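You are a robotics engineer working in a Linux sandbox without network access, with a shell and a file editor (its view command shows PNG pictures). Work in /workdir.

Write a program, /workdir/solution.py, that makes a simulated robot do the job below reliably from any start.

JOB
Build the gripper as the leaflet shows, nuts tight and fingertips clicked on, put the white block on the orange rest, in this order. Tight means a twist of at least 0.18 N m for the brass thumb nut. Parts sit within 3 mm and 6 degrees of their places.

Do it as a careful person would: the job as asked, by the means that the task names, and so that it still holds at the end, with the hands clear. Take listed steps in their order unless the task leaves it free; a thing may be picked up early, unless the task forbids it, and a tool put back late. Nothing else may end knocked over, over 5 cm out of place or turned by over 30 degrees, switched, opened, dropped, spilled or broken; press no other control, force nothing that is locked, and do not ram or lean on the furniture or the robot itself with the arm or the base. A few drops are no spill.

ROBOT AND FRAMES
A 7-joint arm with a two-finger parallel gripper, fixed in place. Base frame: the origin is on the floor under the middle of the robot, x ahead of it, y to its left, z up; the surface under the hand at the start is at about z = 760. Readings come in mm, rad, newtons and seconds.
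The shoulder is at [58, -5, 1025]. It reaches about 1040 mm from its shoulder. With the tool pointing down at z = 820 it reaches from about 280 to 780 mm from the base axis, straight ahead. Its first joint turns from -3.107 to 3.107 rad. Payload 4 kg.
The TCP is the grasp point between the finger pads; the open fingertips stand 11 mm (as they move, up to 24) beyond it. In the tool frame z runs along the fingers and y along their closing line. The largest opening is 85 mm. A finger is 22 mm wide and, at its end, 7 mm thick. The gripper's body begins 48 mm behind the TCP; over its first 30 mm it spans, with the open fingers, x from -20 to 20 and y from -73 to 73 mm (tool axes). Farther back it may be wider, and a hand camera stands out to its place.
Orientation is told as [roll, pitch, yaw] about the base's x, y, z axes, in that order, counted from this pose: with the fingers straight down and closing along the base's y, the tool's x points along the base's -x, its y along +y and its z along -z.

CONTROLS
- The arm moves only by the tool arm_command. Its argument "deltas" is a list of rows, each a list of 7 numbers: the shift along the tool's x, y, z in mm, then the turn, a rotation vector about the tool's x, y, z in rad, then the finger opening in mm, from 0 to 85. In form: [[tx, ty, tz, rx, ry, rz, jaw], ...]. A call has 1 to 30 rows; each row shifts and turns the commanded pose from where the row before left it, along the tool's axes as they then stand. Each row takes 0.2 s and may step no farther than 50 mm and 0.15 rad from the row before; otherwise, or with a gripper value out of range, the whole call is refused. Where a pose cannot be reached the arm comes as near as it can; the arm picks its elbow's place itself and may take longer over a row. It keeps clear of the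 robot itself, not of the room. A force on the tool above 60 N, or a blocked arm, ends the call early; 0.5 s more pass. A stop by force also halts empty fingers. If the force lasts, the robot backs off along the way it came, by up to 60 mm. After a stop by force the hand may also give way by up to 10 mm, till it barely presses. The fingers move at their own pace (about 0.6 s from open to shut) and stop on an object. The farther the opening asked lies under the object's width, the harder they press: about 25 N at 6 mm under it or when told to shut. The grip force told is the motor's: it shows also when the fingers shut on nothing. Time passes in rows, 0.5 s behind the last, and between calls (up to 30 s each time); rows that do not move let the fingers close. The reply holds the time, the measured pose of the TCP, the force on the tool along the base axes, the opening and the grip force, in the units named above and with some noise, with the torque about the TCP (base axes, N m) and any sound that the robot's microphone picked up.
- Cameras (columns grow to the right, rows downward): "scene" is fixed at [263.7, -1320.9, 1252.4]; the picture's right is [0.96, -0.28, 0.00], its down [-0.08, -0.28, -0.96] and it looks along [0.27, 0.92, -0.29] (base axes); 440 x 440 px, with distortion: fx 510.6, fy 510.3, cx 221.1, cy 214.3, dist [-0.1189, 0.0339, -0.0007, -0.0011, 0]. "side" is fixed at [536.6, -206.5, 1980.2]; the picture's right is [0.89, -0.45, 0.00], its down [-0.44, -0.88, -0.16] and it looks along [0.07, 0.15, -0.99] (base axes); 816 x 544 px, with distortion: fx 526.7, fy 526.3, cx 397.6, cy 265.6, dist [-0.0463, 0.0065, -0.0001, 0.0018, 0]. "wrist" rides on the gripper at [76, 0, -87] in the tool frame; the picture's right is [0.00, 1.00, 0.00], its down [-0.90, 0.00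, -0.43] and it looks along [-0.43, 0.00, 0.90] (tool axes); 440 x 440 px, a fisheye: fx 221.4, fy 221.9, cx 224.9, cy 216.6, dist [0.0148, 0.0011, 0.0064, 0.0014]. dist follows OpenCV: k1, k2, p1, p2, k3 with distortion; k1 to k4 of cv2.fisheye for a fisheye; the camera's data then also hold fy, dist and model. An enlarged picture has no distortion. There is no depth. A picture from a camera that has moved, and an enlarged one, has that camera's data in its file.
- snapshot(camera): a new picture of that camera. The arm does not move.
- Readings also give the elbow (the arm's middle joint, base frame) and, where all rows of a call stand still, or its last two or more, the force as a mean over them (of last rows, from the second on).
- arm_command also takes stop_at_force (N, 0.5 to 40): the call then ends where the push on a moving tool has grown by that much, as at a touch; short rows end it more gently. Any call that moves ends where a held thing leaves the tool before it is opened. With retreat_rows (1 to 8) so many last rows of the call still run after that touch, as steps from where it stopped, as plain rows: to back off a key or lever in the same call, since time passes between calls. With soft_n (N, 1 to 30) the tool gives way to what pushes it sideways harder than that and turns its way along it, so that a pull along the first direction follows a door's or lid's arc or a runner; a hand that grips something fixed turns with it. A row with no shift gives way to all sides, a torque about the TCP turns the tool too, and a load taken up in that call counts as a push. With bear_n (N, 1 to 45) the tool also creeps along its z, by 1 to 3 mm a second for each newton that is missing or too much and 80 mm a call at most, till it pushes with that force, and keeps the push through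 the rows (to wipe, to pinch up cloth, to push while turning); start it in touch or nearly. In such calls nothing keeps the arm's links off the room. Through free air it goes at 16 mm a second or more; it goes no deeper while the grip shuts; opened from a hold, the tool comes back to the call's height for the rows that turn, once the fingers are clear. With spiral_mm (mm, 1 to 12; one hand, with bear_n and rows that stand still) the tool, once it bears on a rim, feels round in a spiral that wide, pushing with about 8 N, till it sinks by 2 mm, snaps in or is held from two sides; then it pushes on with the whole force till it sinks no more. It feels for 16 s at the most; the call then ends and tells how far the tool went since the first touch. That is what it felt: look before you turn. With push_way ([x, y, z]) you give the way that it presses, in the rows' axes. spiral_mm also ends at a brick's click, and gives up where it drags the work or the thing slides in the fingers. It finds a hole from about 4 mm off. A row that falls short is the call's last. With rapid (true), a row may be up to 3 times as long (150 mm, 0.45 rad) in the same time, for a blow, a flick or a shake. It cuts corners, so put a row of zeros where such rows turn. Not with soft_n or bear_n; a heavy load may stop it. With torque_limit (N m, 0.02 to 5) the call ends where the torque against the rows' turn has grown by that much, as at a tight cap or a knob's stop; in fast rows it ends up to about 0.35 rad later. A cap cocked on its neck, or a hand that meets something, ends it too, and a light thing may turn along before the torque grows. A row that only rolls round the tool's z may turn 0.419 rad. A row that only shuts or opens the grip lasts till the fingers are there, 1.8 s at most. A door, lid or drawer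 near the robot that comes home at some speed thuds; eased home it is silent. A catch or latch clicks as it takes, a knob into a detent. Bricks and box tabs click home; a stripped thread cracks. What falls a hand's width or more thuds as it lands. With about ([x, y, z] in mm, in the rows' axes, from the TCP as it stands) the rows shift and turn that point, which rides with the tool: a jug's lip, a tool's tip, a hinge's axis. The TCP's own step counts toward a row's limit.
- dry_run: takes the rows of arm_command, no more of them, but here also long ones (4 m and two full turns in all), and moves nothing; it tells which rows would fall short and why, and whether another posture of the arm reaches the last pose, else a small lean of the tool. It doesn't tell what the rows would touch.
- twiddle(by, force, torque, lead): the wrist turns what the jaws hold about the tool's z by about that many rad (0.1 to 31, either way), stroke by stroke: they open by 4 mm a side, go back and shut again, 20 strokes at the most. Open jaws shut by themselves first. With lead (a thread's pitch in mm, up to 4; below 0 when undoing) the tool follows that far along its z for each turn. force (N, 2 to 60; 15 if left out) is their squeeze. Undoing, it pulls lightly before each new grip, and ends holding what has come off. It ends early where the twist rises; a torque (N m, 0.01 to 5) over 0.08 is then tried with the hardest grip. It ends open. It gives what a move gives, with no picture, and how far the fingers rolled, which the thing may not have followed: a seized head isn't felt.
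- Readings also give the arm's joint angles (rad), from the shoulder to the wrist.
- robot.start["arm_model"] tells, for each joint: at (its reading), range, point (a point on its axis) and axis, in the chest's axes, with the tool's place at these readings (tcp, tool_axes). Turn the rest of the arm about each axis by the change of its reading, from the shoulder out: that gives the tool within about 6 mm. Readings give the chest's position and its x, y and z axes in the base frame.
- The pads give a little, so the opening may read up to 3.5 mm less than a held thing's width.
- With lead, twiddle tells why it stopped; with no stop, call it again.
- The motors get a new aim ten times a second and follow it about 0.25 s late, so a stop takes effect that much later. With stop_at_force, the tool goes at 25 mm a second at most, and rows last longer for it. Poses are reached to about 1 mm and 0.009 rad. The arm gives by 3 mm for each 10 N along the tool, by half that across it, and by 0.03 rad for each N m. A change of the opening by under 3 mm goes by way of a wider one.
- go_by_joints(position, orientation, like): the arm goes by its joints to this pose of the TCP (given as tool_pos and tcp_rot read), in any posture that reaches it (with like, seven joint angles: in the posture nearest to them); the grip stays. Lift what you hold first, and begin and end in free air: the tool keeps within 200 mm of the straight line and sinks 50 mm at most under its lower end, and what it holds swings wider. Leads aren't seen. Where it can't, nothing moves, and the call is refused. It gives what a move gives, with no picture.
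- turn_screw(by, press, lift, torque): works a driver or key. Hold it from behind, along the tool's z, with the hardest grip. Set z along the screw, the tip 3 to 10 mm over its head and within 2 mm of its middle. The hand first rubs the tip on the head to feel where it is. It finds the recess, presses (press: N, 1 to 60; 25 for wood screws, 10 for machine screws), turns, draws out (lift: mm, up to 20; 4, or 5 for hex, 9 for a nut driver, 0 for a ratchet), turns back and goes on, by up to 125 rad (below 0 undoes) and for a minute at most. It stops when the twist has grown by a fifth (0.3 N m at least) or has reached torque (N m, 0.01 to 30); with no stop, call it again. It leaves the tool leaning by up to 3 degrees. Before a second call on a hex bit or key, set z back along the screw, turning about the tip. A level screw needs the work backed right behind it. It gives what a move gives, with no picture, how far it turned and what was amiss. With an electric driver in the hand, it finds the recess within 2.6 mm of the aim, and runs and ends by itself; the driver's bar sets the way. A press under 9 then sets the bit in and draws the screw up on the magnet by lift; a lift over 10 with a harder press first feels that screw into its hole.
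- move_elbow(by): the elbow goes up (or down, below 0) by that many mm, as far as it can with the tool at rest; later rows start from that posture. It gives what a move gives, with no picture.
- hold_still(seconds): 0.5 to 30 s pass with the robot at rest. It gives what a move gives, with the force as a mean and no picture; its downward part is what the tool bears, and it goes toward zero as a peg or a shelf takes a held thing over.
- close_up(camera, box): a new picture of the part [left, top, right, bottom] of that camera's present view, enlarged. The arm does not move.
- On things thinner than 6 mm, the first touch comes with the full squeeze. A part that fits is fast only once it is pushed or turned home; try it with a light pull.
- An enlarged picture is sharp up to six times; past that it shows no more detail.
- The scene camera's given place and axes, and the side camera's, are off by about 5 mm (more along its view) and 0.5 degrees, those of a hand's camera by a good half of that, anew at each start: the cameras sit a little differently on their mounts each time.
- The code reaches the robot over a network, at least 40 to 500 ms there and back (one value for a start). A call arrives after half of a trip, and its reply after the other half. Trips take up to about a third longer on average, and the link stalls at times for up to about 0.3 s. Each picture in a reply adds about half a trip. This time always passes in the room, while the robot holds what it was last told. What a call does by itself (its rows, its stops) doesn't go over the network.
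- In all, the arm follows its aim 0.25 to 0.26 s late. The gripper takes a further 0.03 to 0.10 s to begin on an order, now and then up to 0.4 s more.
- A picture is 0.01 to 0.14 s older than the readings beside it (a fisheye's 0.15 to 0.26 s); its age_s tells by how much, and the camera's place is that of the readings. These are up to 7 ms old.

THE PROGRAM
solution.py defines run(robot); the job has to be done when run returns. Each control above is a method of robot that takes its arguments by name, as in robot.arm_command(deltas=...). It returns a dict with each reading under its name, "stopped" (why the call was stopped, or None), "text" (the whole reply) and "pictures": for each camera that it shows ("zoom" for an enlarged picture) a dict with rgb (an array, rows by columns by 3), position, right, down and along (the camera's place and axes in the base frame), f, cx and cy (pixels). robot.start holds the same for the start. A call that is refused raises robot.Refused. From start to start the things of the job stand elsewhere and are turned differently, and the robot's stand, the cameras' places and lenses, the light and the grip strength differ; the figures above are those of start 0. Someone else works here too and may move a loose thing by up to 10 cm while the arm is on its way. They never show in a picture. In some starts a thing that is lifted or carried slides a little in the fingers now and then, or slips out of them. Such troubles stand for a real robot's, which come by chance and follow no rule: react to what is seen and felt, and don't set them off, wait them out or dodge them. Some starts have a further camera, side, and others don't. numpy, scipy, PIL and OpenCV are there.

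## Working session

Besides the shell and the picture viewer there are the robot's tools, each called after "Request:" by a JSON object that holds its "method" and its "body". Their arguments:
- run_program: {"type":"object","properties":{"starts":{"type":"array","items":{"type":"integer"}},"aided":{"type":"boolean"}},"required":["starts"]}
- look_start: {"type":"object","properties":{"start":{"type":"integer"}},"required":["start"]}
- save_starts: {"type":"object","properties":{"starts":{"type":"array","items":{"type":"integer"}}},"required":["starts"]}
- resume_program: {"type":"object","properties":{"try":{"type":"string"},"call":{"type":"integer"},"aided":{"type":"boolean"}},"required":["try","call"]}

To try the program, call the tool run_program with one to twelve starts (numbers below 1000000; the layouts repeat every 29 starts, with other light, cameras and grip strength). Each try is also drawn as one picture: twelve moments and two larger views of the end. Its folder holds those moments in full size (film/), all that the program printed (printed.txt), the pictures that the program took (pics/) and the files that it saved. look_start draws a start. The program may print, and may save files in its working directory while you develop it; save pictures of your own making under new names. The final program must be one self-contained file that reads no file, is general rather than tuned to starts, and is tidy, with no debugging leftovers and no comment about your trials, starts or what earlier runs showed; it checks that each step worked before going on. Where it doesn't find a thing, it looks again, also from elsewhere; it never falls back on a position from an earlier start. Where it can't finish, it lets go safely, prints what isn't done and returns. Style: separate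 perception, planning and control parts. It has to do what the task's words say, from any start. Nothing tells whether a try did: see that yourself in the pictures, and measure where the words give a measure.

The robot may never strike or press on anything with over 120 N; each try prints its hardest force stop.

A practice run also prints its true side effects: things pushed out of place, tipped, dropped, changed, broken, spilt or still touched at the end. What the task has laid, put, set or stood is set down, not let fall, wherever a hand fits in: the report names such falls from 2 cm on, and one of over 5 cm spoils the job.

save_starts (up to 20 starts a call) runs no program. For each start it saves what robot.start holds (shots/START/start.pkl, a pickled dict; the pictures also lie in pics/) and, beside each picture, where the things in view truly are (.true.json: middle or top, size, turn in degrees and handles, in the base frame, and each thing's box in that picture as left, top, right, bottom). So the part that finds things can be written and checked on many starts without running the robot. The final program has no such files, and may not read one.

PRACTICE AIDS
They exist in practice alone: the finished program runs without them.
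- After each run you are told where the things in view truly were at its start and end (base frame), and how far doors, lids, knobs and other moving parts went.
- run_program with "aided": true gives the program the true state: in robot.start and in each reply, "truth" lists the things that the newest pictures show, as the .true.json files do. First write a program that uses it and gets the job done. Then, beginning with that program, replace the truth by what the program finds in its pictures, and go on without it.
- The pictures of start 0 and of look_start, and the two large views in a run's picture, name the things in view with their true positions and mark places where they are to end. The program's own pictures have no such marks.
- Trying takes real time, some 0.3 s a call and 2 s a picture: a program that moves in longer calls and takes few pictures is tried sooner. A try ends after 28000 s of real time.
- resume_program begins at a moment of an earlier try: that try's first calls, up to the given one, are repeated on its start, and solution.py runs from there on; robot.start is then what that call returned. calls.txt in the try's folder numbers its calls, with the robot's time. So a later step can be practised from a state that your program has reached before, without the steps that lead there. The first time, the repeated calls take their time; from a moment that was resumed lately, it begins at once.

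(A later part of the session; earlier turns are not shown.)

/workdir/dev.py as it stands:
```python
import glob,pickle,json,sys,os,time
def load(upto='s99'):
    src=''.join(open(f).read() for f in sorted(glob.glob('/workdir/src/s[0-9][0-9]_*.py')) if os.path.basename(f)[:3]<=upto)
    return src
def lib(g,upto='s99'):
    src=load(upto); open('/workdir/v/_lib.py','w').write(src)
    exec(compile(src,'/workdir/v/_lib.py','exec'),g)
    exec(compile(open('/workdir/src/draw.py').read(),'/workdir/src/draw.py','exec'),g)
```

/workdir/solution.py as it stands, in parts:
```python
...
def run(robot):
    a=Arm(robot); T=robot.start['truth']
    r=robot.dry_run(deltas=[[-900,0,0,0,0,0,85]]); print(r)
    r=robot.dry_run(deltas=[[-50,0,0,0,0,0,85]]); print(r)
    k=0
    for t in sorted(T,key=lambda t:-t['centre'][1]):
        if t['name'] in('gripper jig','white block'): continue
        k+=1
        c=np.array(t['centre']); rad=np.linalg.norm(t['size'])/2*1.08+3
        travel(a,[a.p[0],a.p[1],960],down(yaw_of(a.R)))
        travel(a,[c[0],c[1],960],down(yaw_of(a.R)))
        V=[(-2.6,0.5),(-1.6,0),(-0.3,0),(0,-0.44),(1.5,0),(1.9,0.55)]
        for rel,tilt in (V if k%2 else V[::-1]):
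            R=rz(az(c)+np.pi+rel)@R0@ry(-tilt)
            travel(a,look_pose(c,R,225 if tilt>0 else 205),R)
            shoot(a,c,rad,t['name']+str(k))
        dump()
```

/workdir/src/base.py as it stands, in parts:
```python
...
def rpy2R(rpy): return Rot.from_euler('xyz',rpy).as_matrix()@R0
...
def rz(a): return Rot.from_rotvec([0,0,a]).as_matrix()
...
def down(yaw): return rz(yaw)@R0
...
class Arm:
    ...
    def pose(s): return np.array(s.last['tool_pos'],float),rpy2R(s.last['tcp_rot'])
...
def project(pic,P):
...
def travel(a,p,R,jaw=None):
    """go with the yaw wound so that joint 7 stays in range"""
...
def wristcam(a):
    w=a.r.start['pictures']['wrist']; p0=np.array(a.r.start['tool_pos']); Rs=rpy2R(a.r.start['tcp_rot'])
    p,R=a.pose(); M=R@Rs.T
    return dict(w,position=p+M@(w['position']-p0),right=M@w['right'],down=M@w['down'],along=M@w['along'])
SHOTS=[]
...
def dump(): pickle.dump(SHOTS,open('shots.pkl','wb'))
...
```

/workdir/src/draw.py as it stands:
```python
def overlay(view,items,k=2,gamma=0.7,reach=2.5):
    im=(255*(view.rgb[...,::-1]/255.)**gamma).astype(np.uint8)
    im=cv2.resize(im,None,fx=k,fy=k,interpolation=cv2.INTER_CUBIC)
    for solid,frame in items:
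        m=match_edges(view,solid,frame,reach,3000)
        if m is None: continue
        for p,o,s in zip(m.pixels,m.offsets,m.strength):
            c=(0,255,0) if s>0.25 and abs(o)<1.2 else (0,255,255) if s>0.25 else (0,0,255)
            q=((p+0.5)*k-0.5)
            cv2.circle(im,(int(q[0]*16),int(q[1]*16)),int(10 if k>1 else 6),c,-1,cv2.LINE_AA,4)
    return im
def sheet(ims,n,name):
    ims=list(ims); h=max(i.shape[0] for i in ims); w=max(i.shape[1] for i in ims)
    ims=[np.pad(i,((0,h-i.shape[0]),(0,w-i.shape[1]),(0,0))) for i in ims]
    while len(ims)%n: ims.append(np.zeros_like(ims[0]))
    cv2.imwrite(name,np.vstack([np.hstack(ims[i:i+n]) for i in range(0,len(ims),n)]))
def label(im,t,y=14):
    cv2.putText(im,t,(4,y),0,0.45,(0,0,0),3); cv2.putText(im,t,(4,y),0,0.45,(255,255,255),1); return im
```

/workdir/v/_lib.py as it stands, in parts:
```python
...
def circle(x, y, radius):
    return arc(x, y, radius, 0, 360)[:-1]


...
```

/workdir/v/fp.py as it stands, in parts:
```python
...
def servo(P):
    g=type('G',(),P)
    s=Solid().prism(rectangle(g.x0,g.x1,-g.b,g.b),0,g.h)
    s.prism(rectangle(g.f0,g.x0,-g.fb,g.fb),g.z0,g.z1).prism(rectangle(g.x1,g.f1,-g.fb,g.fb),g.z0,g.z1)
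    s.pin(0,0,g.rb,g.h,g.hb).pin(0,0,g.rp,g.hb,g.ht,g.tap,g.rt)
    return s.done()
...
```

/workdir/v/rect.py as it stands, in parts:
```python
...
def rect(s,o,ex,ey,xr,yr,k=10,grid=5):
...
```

View /workdir/v/a.png

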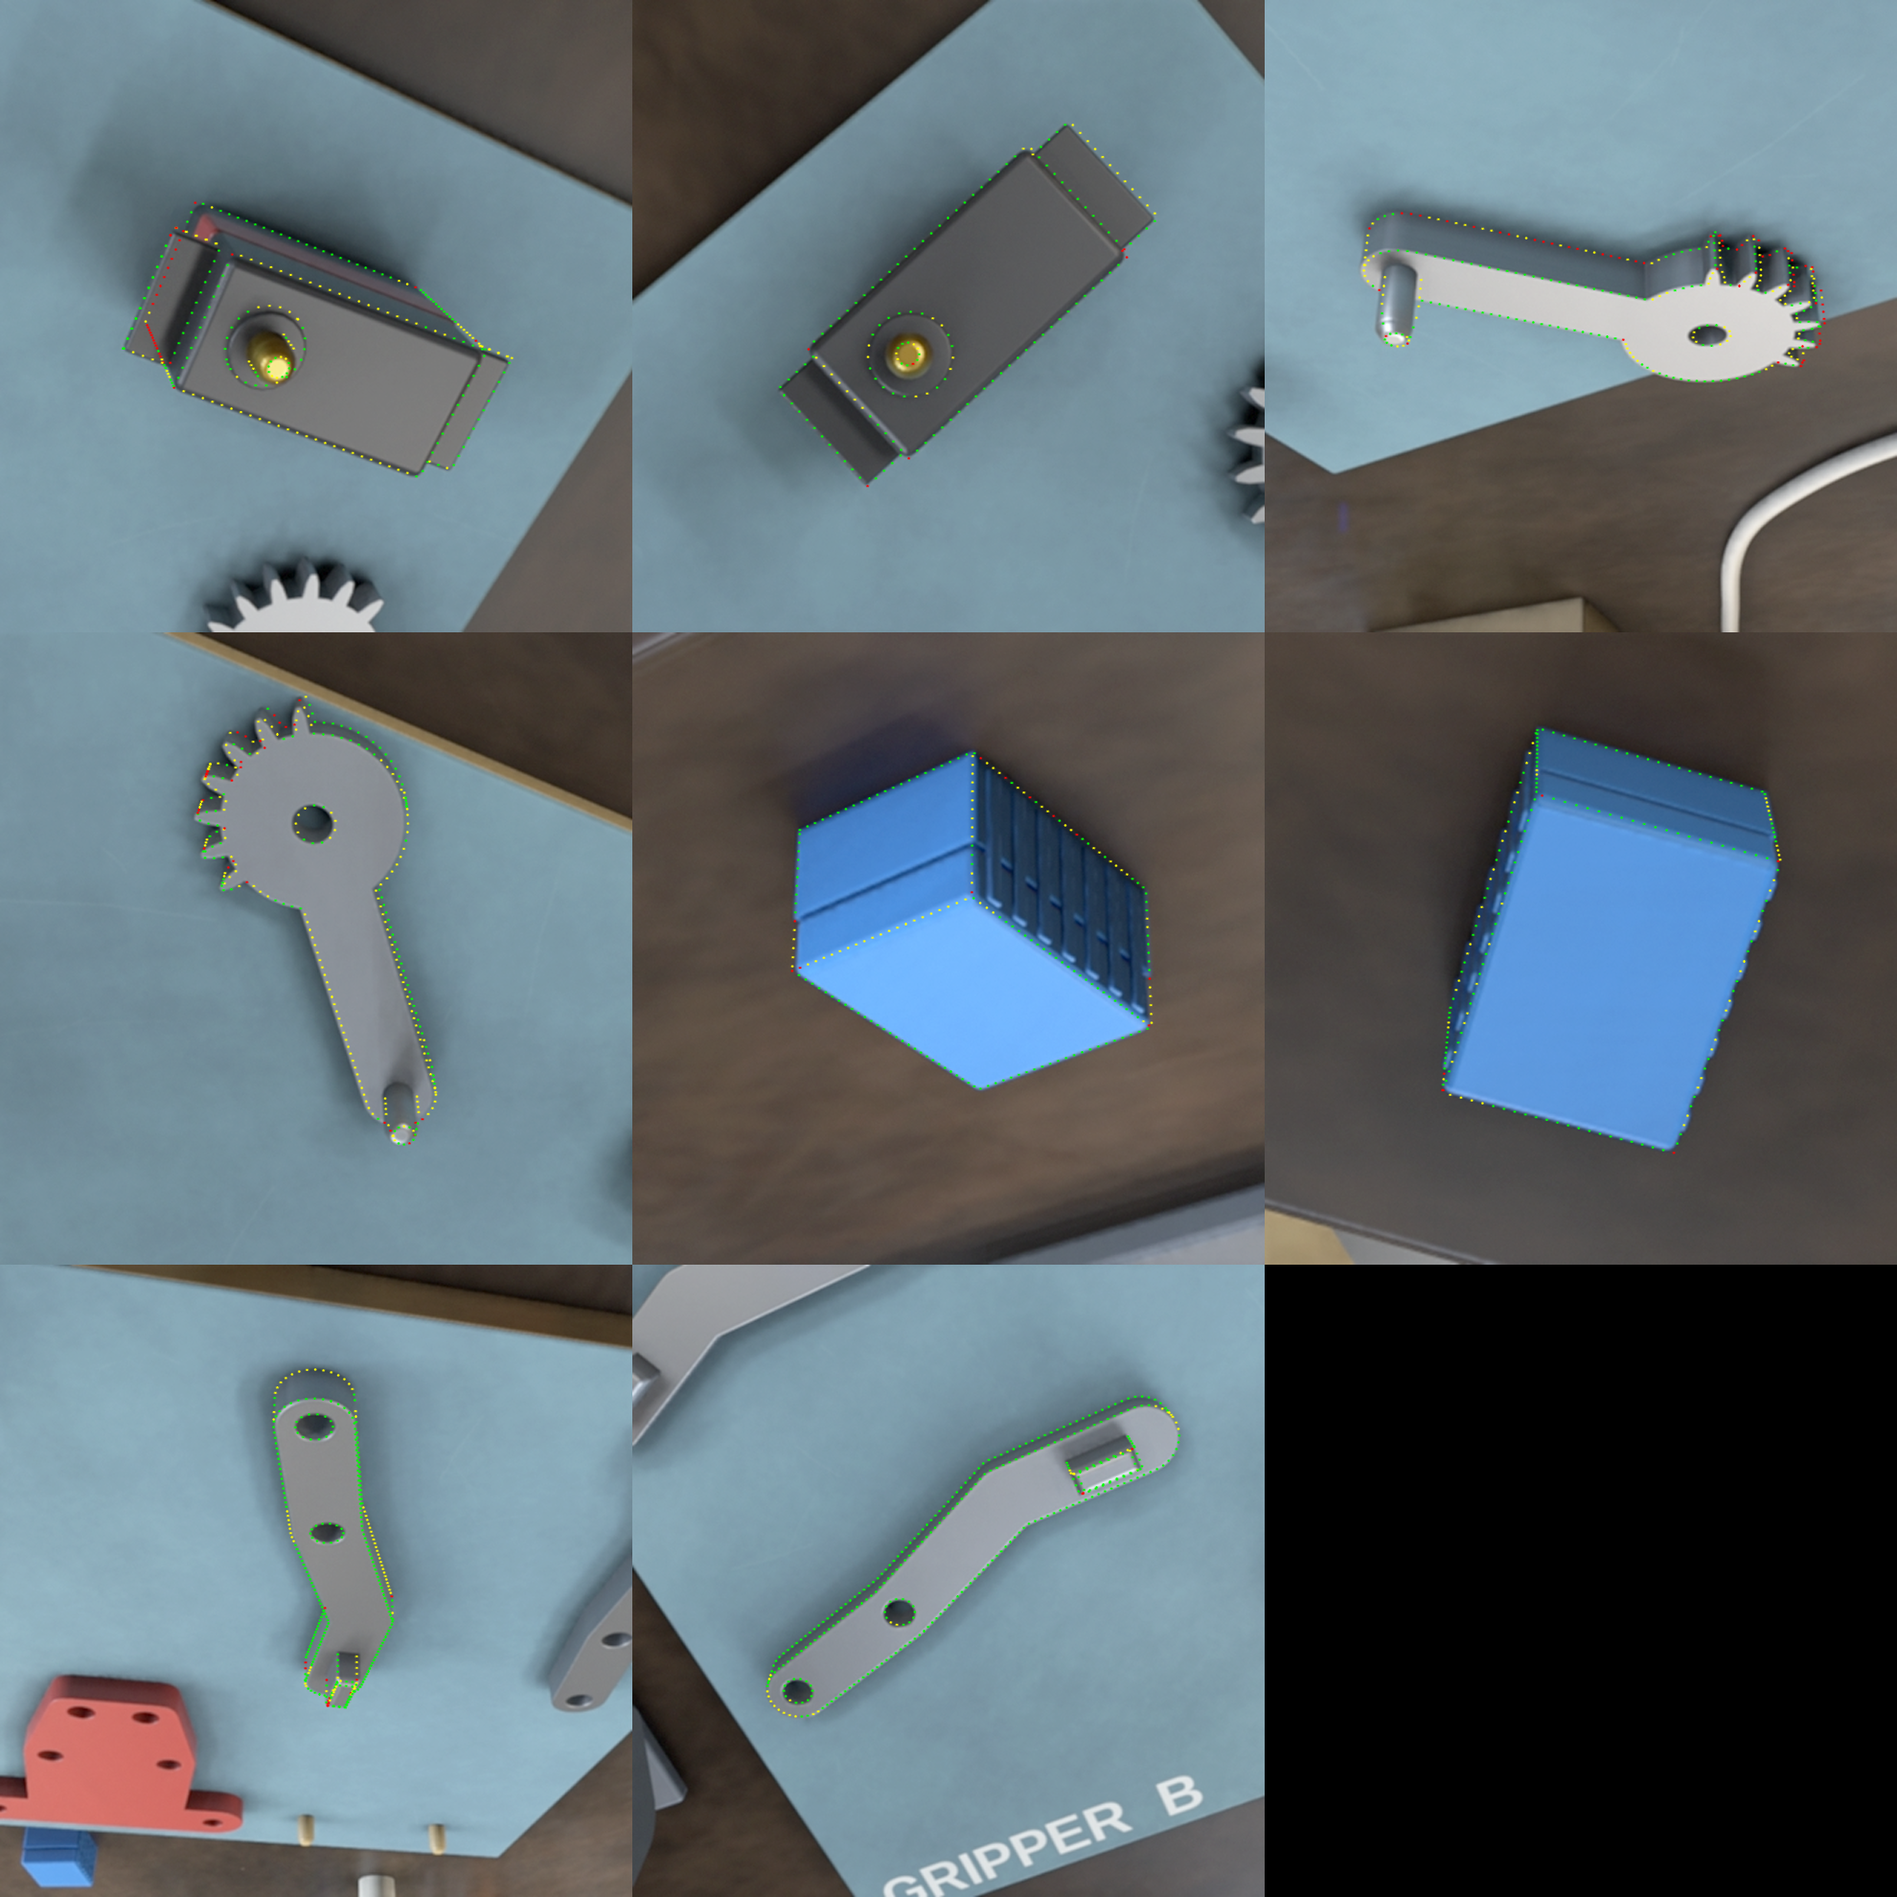

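```bash
cd /workdir
cat > v/lay.py <<'EOF'
import sys; sys.path.insert(0,'/workdir')
from src.base import *
import json
k=0.9; X0,X1,Y0,Y1=-750,750,-260,520
def ortho(pic,o,yaw,z):
    xs=np.arange(X0,X1,1/k); ys=np.arange(Y1,Y0,-1/k); A,B=np.meshgrid(xs,ys); M=rz(yaw)
    P=np.r_[o[:2],z]+A[...,None]*M[:,0]+B[...,None]*M[:,1]
    uv=project(pic,P.reshape(-1,3)).reshape(*A.shape,2).astype(np.float32)
    return cv2.remap(pic['rgb'],uv[...,0],uv[...,1],cv2.INTER_LINEAR)
ims=[];pts=[]
for s in range(29):
    st=pickle.load(open(f'shots/{s}/start.pkl','rb')); T=json.load(open(f'shots/{s}/pics/000_side.true.json'))['things']
    o=np.array(T[0]['centre']); yaw=np.radians(round(T[0]['yaw']/45)*45)
    ims.append(ortho(st['pictures']['side'],o,yaw,768))
    for t in T[1:]: pts.append((t['name'],rz(yaw).T@(np.array(t['centre'])-o)))
    pts.append(('base',rz(yaw).T@(np.array([58,-5,0])-o)))
im=np.median(ims,0).astype(np.uint8)[...,::-1].copy()
col={'gripper servo':(0,0,0),'gear arm':(200,200,200),'finger link':(255,0,255),'gripper finger':(0,255,0),'nylon spacer':(255,255,255),'gear cover':(0,0,255),'fingertip':(255,100,0),'brass thumb nut':(0,220,255),'white block':(128,0,128),'base':(0,128,255)}
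for n,p in pts: cv2.circle(im,(int((p[0]-X0)*k),int((Y1-p[1])*k)),3,col[n],-1)
for x in range(-700,701,100): cv2.putText(im,str(x),(int((x-X0)*k),12),0,0.4,(255,255,255))
for y in range(-200,501,100): cv2.putText(im,str(y),(0,int((Y1-y)*k)),0,0.4,(255,255,255))
cv2.imwrite('v/a.png',np.vstack([im,ims[2][...,::-1]]))
P=np.array([p for n,p in pts if n not in('base','white block')]); print(P.min(0),P.max(0))
P=np.array([p for n,p in pts if n=='white block']); print(P.min(0),P.max(0))
P=np.array([p for n,p in pts if n=='base']); print(P.min(0),P.max(0))
for s in range(29):
    T=json.load(open(f'shots/{s}/pics/000_side.true.json'))['things']
    r=[np.hypot(t['centre'][0]-58,t['centre'][1]+5) for t in T]
    print(s,'jig',round(r[0]),'blk',round(r[-1]),'near',sorted((round(x),t['name'][-6:]) for x,t in zip(r[1:-1],T[1:-1]))[:2],'far',sorted((round(x),t['name'][-6:]) for x,t in zip(r[1:-1],T[1:-1]))[-2:])
EOF
python3 v/lay.py
```

```text
[-534. -181.  -38.] [539. 199.  -9.]
[-165.  201.   81.] [-123.  347.   81.]
[ -65.05382387 -527.50165877 -802.        ] [ 209. -336. -802.]
0 jig 442 blk 759 near [(408, 'finger'), (535, 'mb nut')] far [(725, ' cover'), (766, 'ar arm')]
1 jig 409 blk 663 near [(292, 'mb nut'), (421, 'spacer')] far [(618, ' servo'), (653, 'mb nut')]
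2 jig 340 blk 677 near [(376, 'mb nut'), (419, 'finger')] far [(659, 'ar arm'), (699, 'r link')]
3 jig 397 blk 661 near [(287, 'gertip'), (310, 'finger')] far [(696, ' servo'), (750, 'r link')]
4 jig 450 blk 733 near [(320, 'mb nut'), (372, 'finger')] far [(711, ' servo'), (726, 'mb nut')]
5 jig 381 blk 604 near [(224, 'mb nut'), (257, 'gertip')] far [(652, 'ar arm'), (665, 'spacer')]
6 jig 479 blk 748 near [(308, 'finger'), (334, 'gertip')] far [(789, ' servo'), (810, 'mb nut')]
7 jig 386 blk 679 near [(281, 'spacer'), (282, 'gertip')] far [(700, 'mb nut'), (756, 'ar arm')]
8 jig 505 blk 767 near [(437, 'gertip'), (488, 'spacer')] far [(708, 'r link'), (745, 'mb nut')]
9 jig 531 blk 762 near [(440, 'gertip'), (460, 'ar arm')] far [(743, 'finger'), (803, 'gertip')]
10 jig 405 blk 662 near [(282, 'gertip'), (310, 'gertip')] far [(655, 'spacer'), (674, 'r link')]
11 jig 509 blk 736 near [(370, 'finger'), (389, 'gertip')] far [(688, 'mb nut'), (739, 'mb nut')]
12 jig 364 blk 663 near [(248, 'gertip'), (260, 'ar arm')] far [(642, 'mb nut'), (679, 'ar arm')]
13 jig 418 blk 715 near [(246, 'mb nut'), (300, 'spacer')] far [(671, ' servo'), (698, 'ar arm')]
14 jig 479 blk 748 near [(324, 'gertip'), (357, 'gertip')] far [(731, 'r link'), (744, 'mb nut')]
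15 jig 369 blk 678 near [(193, 'finger'), (230, 'gertip')] far [(659, ' servo'), (708, 'ar arm')]
16 jig 431 blk 800 near [(257, 'finger'), (330, 'gertip')] far [(641, 'r link'), (691, ' servo')]
17 jig 467 blk 687 near [(305, 'finger'), (366, 'mb nut')] far [(698, 'r link'), (713, 'ar arm')]
18 jig 402 blk 657 near [(265, 'gertip'), (369, 'spacer')] far [(699, 'r link'), (704, 'mb nut')]
19 jig 416 blk 690 near [(272, 'gertip'), (344, 'spacer')] far [(646, 'ar arm'), (668, 'r link')]
20 jig 508 blk 771 near [(357, 'gertip'), (387, 'mb nut')] far [(738, 'ar arm'), (812, 'r link')]
21 jig 409 blk 665 near [(286, 'mb nut'), (291, 'gertip')] far [(631, 'finger'), (673, 'ar arm')]
22 jig 418 blk 728 near [(282, 'gertip'), (320, 'finger')] far [(702, 'r link'), (752, ' servo')]
23 jig 516 blk 753 near [(395, 'ar arm'), (430, 'finger')] far [(786, ' servo'), (808, 'ar arm')]
24 jig 467 blk 721 near [(381, 'mb nut'), (406, 'r link')] far [(644, 'finger'), (678, 'ar arm')]
25 jig 369 blk 662 near [(258, 'spacer'), (283, 'mb nut')] far [(687, 'ar arm'), (706, 'r link')]
26 jig 396 blk 768 near [(336, 'spacer'), (359, 'gertip')] far [(774, 'mb nut'), (795, ' servo')]
27 jig 462 blk 767 near [(299, 'spacer'), (327, 'gertip')] far [(737, 'ar arm'), (743, ' servo')]
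28 jig 456 blk 721 near [(324, 'gertip'), (354, 'ar arm')] far [(740, 'mb nut'), (760, ' servo')]
```

View /workdir/v/a.png

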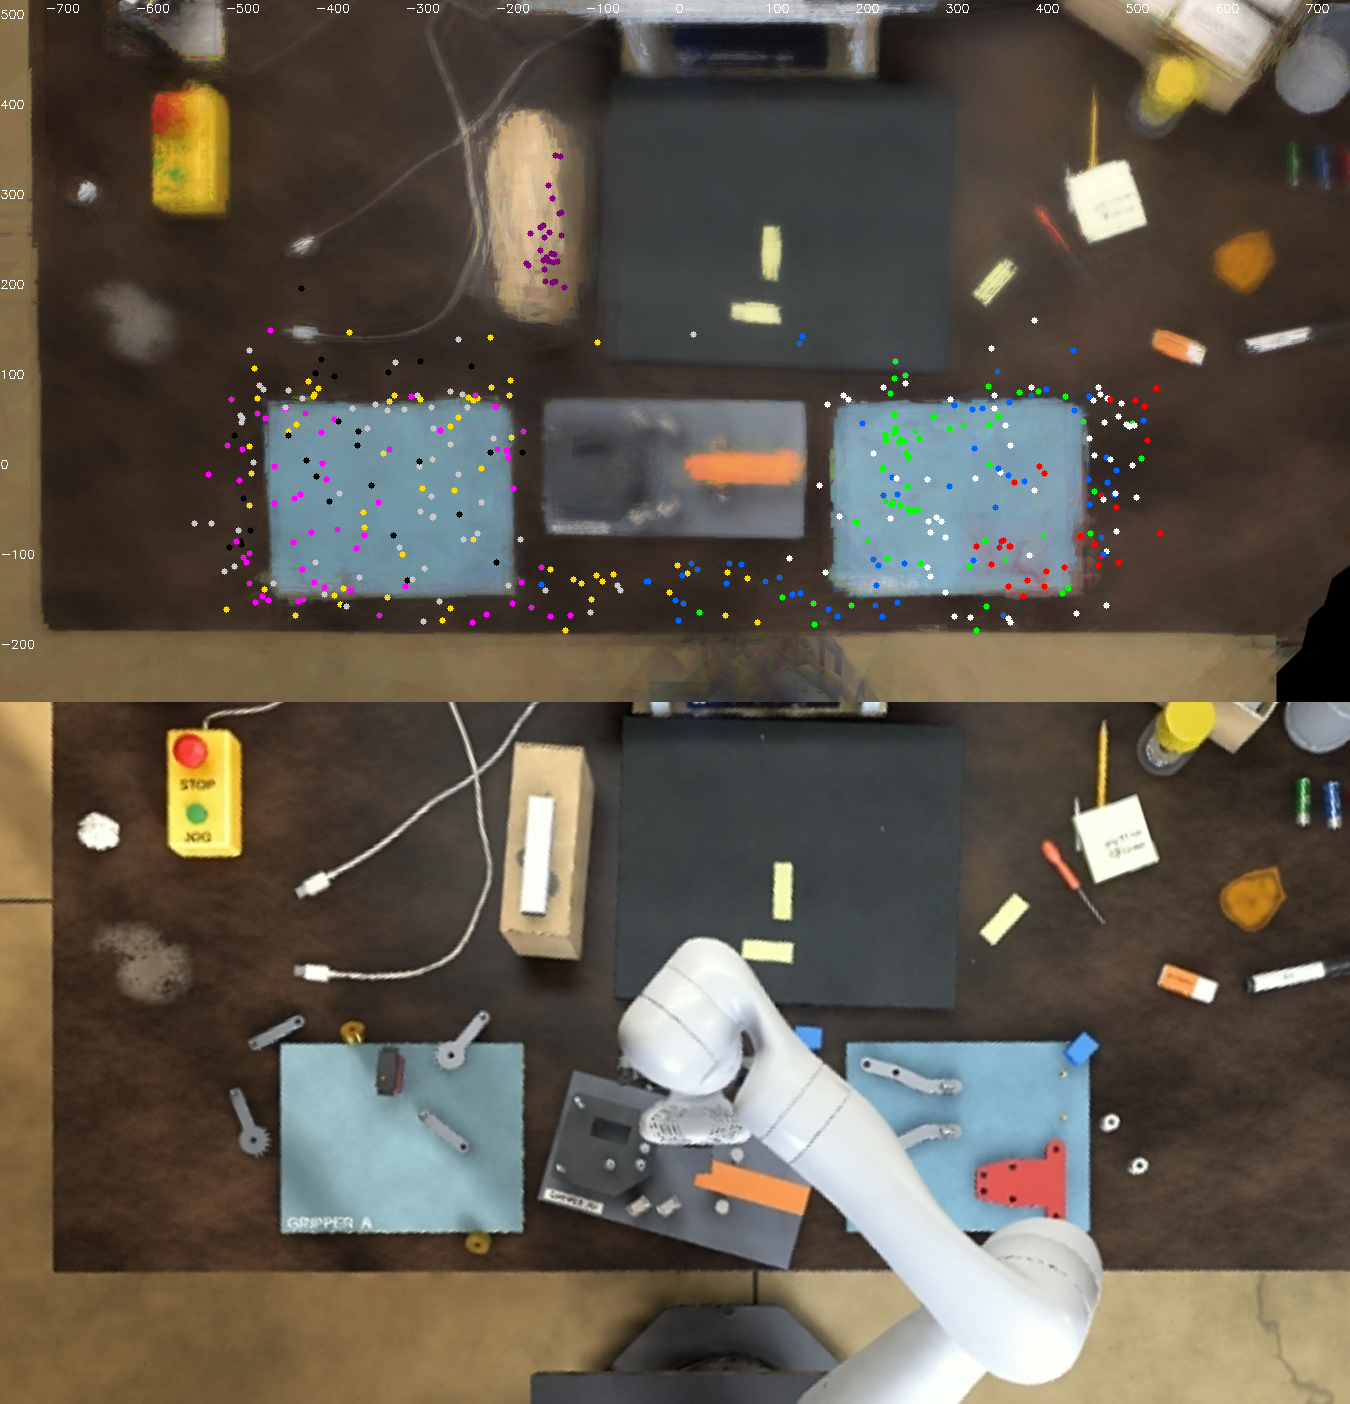

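```bash
cd /workdir; cat src/base.py > solution.py; cat >> solution.py <<'EOF'
def run(robot):
    a=Arm(robot); T=robot.start['truth']; sc=robot.start['pictures']['scene']
    def side(tag,h=58,dz=85):
        p,R=a.pose(); uv=project(sc,p-R[:,2]*dz)[0]
        r=robot.close_up(camera='scene',box=[int(uv[0]-h),int(max(0,uv[1]-h)),int(uv[0]+h),int(uv[1]+h)])
        z=dict(r['pictures']['zoom']); z.update(tag=tag,tool_pos=a.last['tool_pos'],tcp_rot=a.last['tcp_rot'],width=a.last['width']); SHOTS.append(z)
    p=np.array([420,-330,930.]); d=p-sc['position']; h=np.arctan2(d[1],d[0])
    travel(a,p,down(h-np.pi/2)); robot.hold_still(seconds=1); side('xz',70,110)
    travel(a,p,down(h))
    for w in (85,55,30,14,0):
        a.run([[0,0,0,0,0,0,w]]); a.jaw=w; a.last=robot.hold_still(seconds=0.5); print(w,a.last['width']); side('yz',40,45)
        r=robot.close_up(camera='wrist',box=[110,170,340,400]); z=dict(r['pictures']['zoom']); z.update(tag='w',tool_pos=a.last['tool_pos'],tcp_rot=a.last['tcp_rot'],width=a.last['width']); SHOTS.append(z)
    side('yz',70,110)
    dump()
    q=np.array([450,-200,810.])
    for w in (0,14,30,55,85):
        a.jaw=w; travel(a,q,down(0.5),w); a.last=robot.hold_still(seconds=0.5)
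        r=robot.arm_command(deltas=[[0,0,1.5,0,0,0,w]]*30,stop_at_force=3); print(w,r['text'])
        r=robot.hold_still(seconds=0.6); print(r['tool_pos'],r['contact_force'],r['width']); a.last=r; a.p,a.R=a.pose()
        for i in range(2):
            r=robot.arm_command(deltas=[[0,0,1.5,0,0,0,w]]+[[0,0,0,0,0,0,w]]*3); print(r['tool_pos'],r['contact_force'],r['width']); a.last=r; a.p,a.R=a.pose()
EOF
```

```text
(no output)
```

Request:
{"method": "run_program", "body": {"starts": [0]}}

```text
start 0: the program crashed; ended at 0 s after 0 calls; force stops 0; side effects: none; picture: runs/007_start0/film.png
truly, at the start (base frame, mm): gripper jig middle [498.0, 33.0, 802.0], turned -89.0 degrees; gripper servo middle [429.0, 505.0, 789.0], turned 96.0 degrees; gear arm middle [628.0, 506.0, 777.0], turned -131.0 degrees; finger link middle [503.0, 425.0, 780.0], turned 46.0 degrees; gripper finger middle [597.0, -211.0, 778.0], turned -90.0 degrees; nylon spacer middle [662.0, -366.0, 768.0], turned -95.0 degrees; gear arm middle [565.0, 304.0, 780.0], turned -1.0 degrees; finger link middle [519.0, 514.0, 770.0], turned -170.0 degrees; gripper finger middle [392.0, -240.0, 768.0], turned -102.0 degrees; nylon spacer middle [493.0, -329.0, 780.0], turned 179.0 degrees; gear cover middle [586.0, -502.0, 764.0], turned 168.0 degrees; fingertip middle [458.0, -428.0, 769.0], turned -36.0 degrees; brass thumb nut middle [432.0, 378.0, 777.0], turned 23.0 degrees; fingertip middle [571.0, -339.0, 778.0], turned -175.0 degrees; brass thumb nut middle [643.0, 238.0, 772.0], turned -123.0 degrees; white block middle [797.0, 169.0, 883.0]
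truly, at the end (base frame, mm): gripper jig middle [498.0, 33.0, 802.0], turned -89.0 degrees; gripper servo middle [429.0, 505.0, 789.0], turned 96.0 degrees; gear arm middle [628.0, 506.0, 777.0], turned -131.0 degrees; finger link middle [503.0, 425.0, 780.0], turned 46.0 degrees; gripper finger middle [597.0, -211.0, 778.0], turned -90.0 degrees; nylon spacer middle [662.0, -366.0, 768.0], turned -95.0 degrees; gear arm middle [565.0, 304.0, 780.0], turned -1.0 degrees; finger link middle [519.0, 514.0, 770.0], turned -170.0 degrees; gripper finger middle [392.0, -240.0, 768.0], turned -102.0 degrees; nylon spacer middle [493.0, -329.0, 780.0], turned 179.0 degrees; gear cover middle [586.0, -502.0, 764.0], turned 168.0 degrees; fingertip middle [458.0, -428.0, 769.0], turned -36.0 degrees; brass thumb nut middle [432.0, 378.0, 777.0], turned 23.0 degrees; fingertip middle [571.0, -339.0, 778.0], turned -175.0 degrees; brass thumb nut middle [643.0, 238.0, 772.0], turned -123.0 degrees; white block middle [797.0, 169.0, 883.0]
Traceback (most recent call last):
  File "solution.py", line 85, in run
    a=Arm(robot); T=robot.start['truth']; sc=robot.start['pictures']['scene']
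                    ~~~~~~~~~~~^^^^^^^^^
KeyError: 'truth'
```

Request:
{"method": "run_program", "body": {"starts": [0], "aided": true}}

```text
start 0: the program ran to its end; ended at 74 s after 55 calls; force stops 0; side effects: gripper board b is still touched; picture: runs/008_start0/film.png
truly, at the start (base frame, mm): gripper jig middle [498.0, 33.0, 802.0], turned -89.0 degrees; gripper servo middle [429.0, 505.0, 789.0], turned 96.0 degrees; gear arm middle [628.0, 506.0, 777.0], turned -131.0 degrees; finger link middle [503.0, 425.0, 780.0], turned 46.0 degrees; gripper finger middle [597.0, -211.0, 778.0], turned -90.0 degrees; nylon spacer middle [662.0, -366.0, 768.0], turned -95.0 degrees; gear arm middle [565.0, 304.0, 780.0], turned -1.0 degrees; finger link middle [519.0, 514.0, 770.0], turned -170.0 degrees; gripper finger middle [392.0, -240.0, 768.0], turned -102.0 degrees; nylon spacer middle [493.0, -329.0, 780.0], turned 179.0 degrees; gear cover middle [586.0, -502.0, 764.0], turned 168.0 degrees; fingertip middle [458.0, -428.0, 769.0], turned -36.0 degrees; brass thumb nut middle [432.0, 378.0, 777.0], turned 23.0 degrees; fingertip middle [571.0, -339.0, 778.0], turned -175.0 degrees; brass thumb nut middle [643.0, 238.0, 772.0], turned -123.0 degrees; white block middle [797.0, 169.0, 883.0]
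truly, at the end (base frame, mm): gripper jig middle [498.0, 33.0, 802.0], turned -89.0 degrees; gripper servo middle [429.0, 505.0, 789.0], turned 96.0 degrees; gear arm middle [628.0, 506.0, 777.0], turned -131.0 degrees; finger link middle [503.0, 425.0, 780.0], turned 46.0 degrees; gripper finger middle [597.0, -211.0, 778.0], turned -90.0 degrees; nylon spacer middle [662.0, -366.0, 768.0], turned -95.0 degrees; gear arm middle [565.0, 304.0, 780.0], turned -1.0 degrees; finger link middle [519.0, 514.0, 770.0], turned -170.0 degrees; gripper finger middle [392.0, -240.0, 768.0], turned -102.0 degrees; nylon spacer middle [493.0, -329.0, 780.0], turned 179.0 degrees; gear cover middle [586.0, -502.0, 764.0], turned 168.0 degrees; fingertip middle [458.0, -428.0, 769.0], turned -36.0 degrees; brass thumb nut middle [432.0, 378.0, 777.0], turned 23.0 degrees; fingertip middle [571.0, -339.0, 778.0], turned -175.0 degrees; brass thumb nut middle [643.0, 238.0, 772.0], turned -123.0 degrees; white block middle [797.0, 169.0, 883.0]

chest position: [-0.1, -0.1, 1024.9]
chest axes: [[1.0, 0.0, 0.0], [0.0, 1.0, 0.0], [0.0, 0.0, 1.0]]
stopped in row 11: the force on the tool changed by as much as was asked; the commanded pose now lies on the row's line, as far along as the tool got
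[450.6, -200.2, 794.0] [-0.4, 1.0, -0.1] 14.0
[450.6, -200.2, 793.9] [-0.5, -0.3, 2.9] 14.0
[450.6, -200.3, 793.9] [-1.1, 0.4, 5.9] 14.0
30 clock: 48.4
tool_pos: [449.9, -200.1, 793.6]
tcp_rot: [0.0, 0.0, 0.499]
contact_force: [0.2, 0.2, 0.8]
torque: [-0.05, -0.03, -0.02]
width: 29.9
grip_force: 0.2
joint angles: [-0.291, 0.661, 0.272, 1.876, -0.279, 0.642, -1.908]
elbow: [309.4, -81.4, 1356.1]
joints allow a turn about the tool's z of: [1.92, -6.283]
chest position: [-0.1, -0.1, 1024.9]
chest axes: [[1.0, 0.0, 0.0], [0.0, 1.0, 0.0], [0.0, 0.0, 1.0]]
stopped in row 11: the force on the tool changed by as much as was asked; the commanded pose now lies on the row's line, as far along as the tool got
[449.9, -200.2, 793.6] [0.2, -0.2, 0.7] 29.6
[449.9, -200.2, 793.6] [-0.8, -0.1, 5.0] 29.6
[450.0, -200.3, 793.6] [-1.0, 1.4, 6.7] 30.1
55 clock: 58.5
tool_pos: [450.1, -199.5, 789.8]
tcp_rot: [0.0, 0.0, 0.499]
contact_force: [-0.3, -0.2, 0.3]
torque: [-0.02, -0.02, 0.01]
width: 54.7
grip_force: 0.0
joint angles: [-0.288, 0.668, 0.274, 1.88, -0.288, 0.634, -1.901]
elbow: [310.9, -80.0, 1356.1]
joints allow a turn about the tool's z of: [1.92, -6.283]
chest position: [-0.1, -0.1, 1024.9]
chest axes: [[1.0, 0.0, 0.0], [0.0, 1.0, 0.0], [0.0, 0.0, 1.0]]
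stopped in row 14: the force on the tool changed by as much as was asked; the commanded pose now lies on the row's line, as far along as the tool got
[450.2, -199.6, 789.8] [-0.3, 0.4, 0.0] 54.7
[450.2, -199.6, 789.8] [0.1, 0.6, 3.0] 54.7
[450.3, -199.7, 789.7] [-0.7, -0.2, 6.9] 55.1
85 clock: 69.7
tool_pos: [449.6, -199.6, 780.7]
tcp_rot: [0.0, 0.0, 0.499]
contact_force: [0.2, 0.3, 0.7]
torque: [0.0, 0.01, 0.01]
width: 85.3
grip_force: 0.1
joint angles: [-0.291, 0.688, 0.272, 1.885, -0.304, 0.609, -1.887]
elbow: [315.1, -81.5, 1347.9]
joints allow a turn about the tool's z of: [1.92, -6.283]
chest position: [-0.1, -0.1, 1024.9]
chest axes: [[1.0, 0.0, 0.0], [0.0, 1.0, 0.0], [0.0, 0.0, 1.0]]
stopped in row 19: the force on the tool changed by as much as was asked; the commanded pose now lies on the row's line, as far along as the tool got
[449.7, -199.7, 780.7] [0.4, 0.6, 0.9] 85.3
[449.7, -199.7, 780.6] [-0.3, 0.3, 4.3] 85.3
[449.7, -199.8, 780.6] [-1.0, 1.2, 7.0] 85.8
```

```bash
cd /workdir; cat runs/008_start0/printed.txt | cut -c1-200 | grep -v -e chest -e elbow -e "joint" -e torque -e grip_force -e clock; cat > v/g.py <<'EOF'
import sys; sys.path.insert(0,'/workdir/v')
from rect import *
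S=pickle.load(open('runs/008_start0/shots.pkl','rb'))
def R(s,ax,xr,yr,k,g):
    M=rpy2R(s['tcp_rot']); return rect(s,np.array(s['tool_pos']),M[:,ax],-M[:,2],xr,yr,k,g)
top=np.hstack([R(S[0],0,(-130,130),(-40,280),2.6,10),R(S[11],1,(-130,130),(-40,280),2.6,10)])
mid=np.hstack([R(S[i],1,(-85,85),(-35,125),2.65,10) for i in (1,5,7)])
bot=np.hstack([S[i]['rgb'][...,::-1] for i in (2,6,8)])
W=max(i.shape[1] for i in (top,mid,bot))
cv2.imwrite('v/a.png',np.vstack([np.pad(i,((0,0),(0,W-i.shape[1]),(0,0))) for i in (top,mid,bot)]))
EOF
python3 v/g.py
```

```text
85 85.4
55 55.2
30 30.1
14 14.2
0 0.0
tool_pos: [449.7, -199.7, 794.0]
tcp_rot: [0.0, 0.0, 0.499]
contact_force: [0.6, 0.4, 1.5]
width: 0.0
stopped in row 13: the force on the tool changed by as much as was asked; the commanded pose now lies on the row's line, as far along as the tool got
[449.7, -199.7, 794.0] [0.8, -0.2, -0.2] 0.0
[449.8, -199.8, 794.0] [-2.4, 1.1, 2.5] 0.0
[449.8, -199.8, 794.0] [-2.9, 0.6, 6.7] 0.0
tool_pos: [450.4, -200.0, 794.0]
tcp_rot: [0.002, 0.0, 0.499]
contact_force: [-0.4, 0.1, 0.3]
width: 14.0
stopped in row 11: the force on the tool changed by as much as was asked; the commanded pose now lies on the row's line, as far along as the tool got
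[450.6, -200.2, 794.0] [-0.4, 1.0, -0.1] 14.0
[450.6, -200.2, 793.9] [-0.5, -0.3, 2.9] 14.0
[450.6, -200.3, 793.9] [-1.1, 0.4, 5.9] 14.0
tool_pos: [449.9, -200.1, 793.6]
tcp_rot: [0.0, 0.0, 0.499]
contact_force: [0.2, 0.2, 0.8]
width: 29.9
stopped in row 11: the force on the tool changed by as much as was asked; the commanded pose now lies on the row's line, as far along as the tool got
[449.9, -200.2, 793.6] [0.2, -0.2, 0.7] 29.6
[449.9, -200.2, 793.6] [-0.8, -0.1, 5.0] 29.6
[450.0, -200.3, 793.6] [-1.0, 1.4, 6.7] 30.1
tool_pos: [450.1, -199.5, 789.8]
tcp_rot: [0.0, 0.0, 0.499]
contact_force: [-0.3, -0.2, 0.3]
width: 54.7
stopped in row 14: the force on the tool changed by as much as was asked; the commanded pose now lies on the row's line, as far along as the tool got
[450.2, -199.6, 789.8] [-0.3, 0.4, 0.0] 54.7
[450.2, -199.6, 789.8] [0.1, 0.6, 3.0] 54.7
[450.3, -199.7, 789.7] [-0.7, -0.2, 6.9] 55.1
tool_pos: [449.6, -199.6, 780.7]
tcp_rot: [0.0, 0.0, 0.499]
contact_force: [0.2, 0.3, 0.7]
width: 85.3
stopped in row 19: the force on the tool changed by as much as was asked; the commanded pose now lies on the row's line, as far along as the tool got
[449.7, -199.7, 780.7] [0.4, 0.6, 0.9] 85.3
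[449.7, -199.7, 780.6] [-0.3, 0.3, 4.3] 85.3
[449.7, -199.8, 780.6] [-1.0, 1.2, 7.0] 85.8
```

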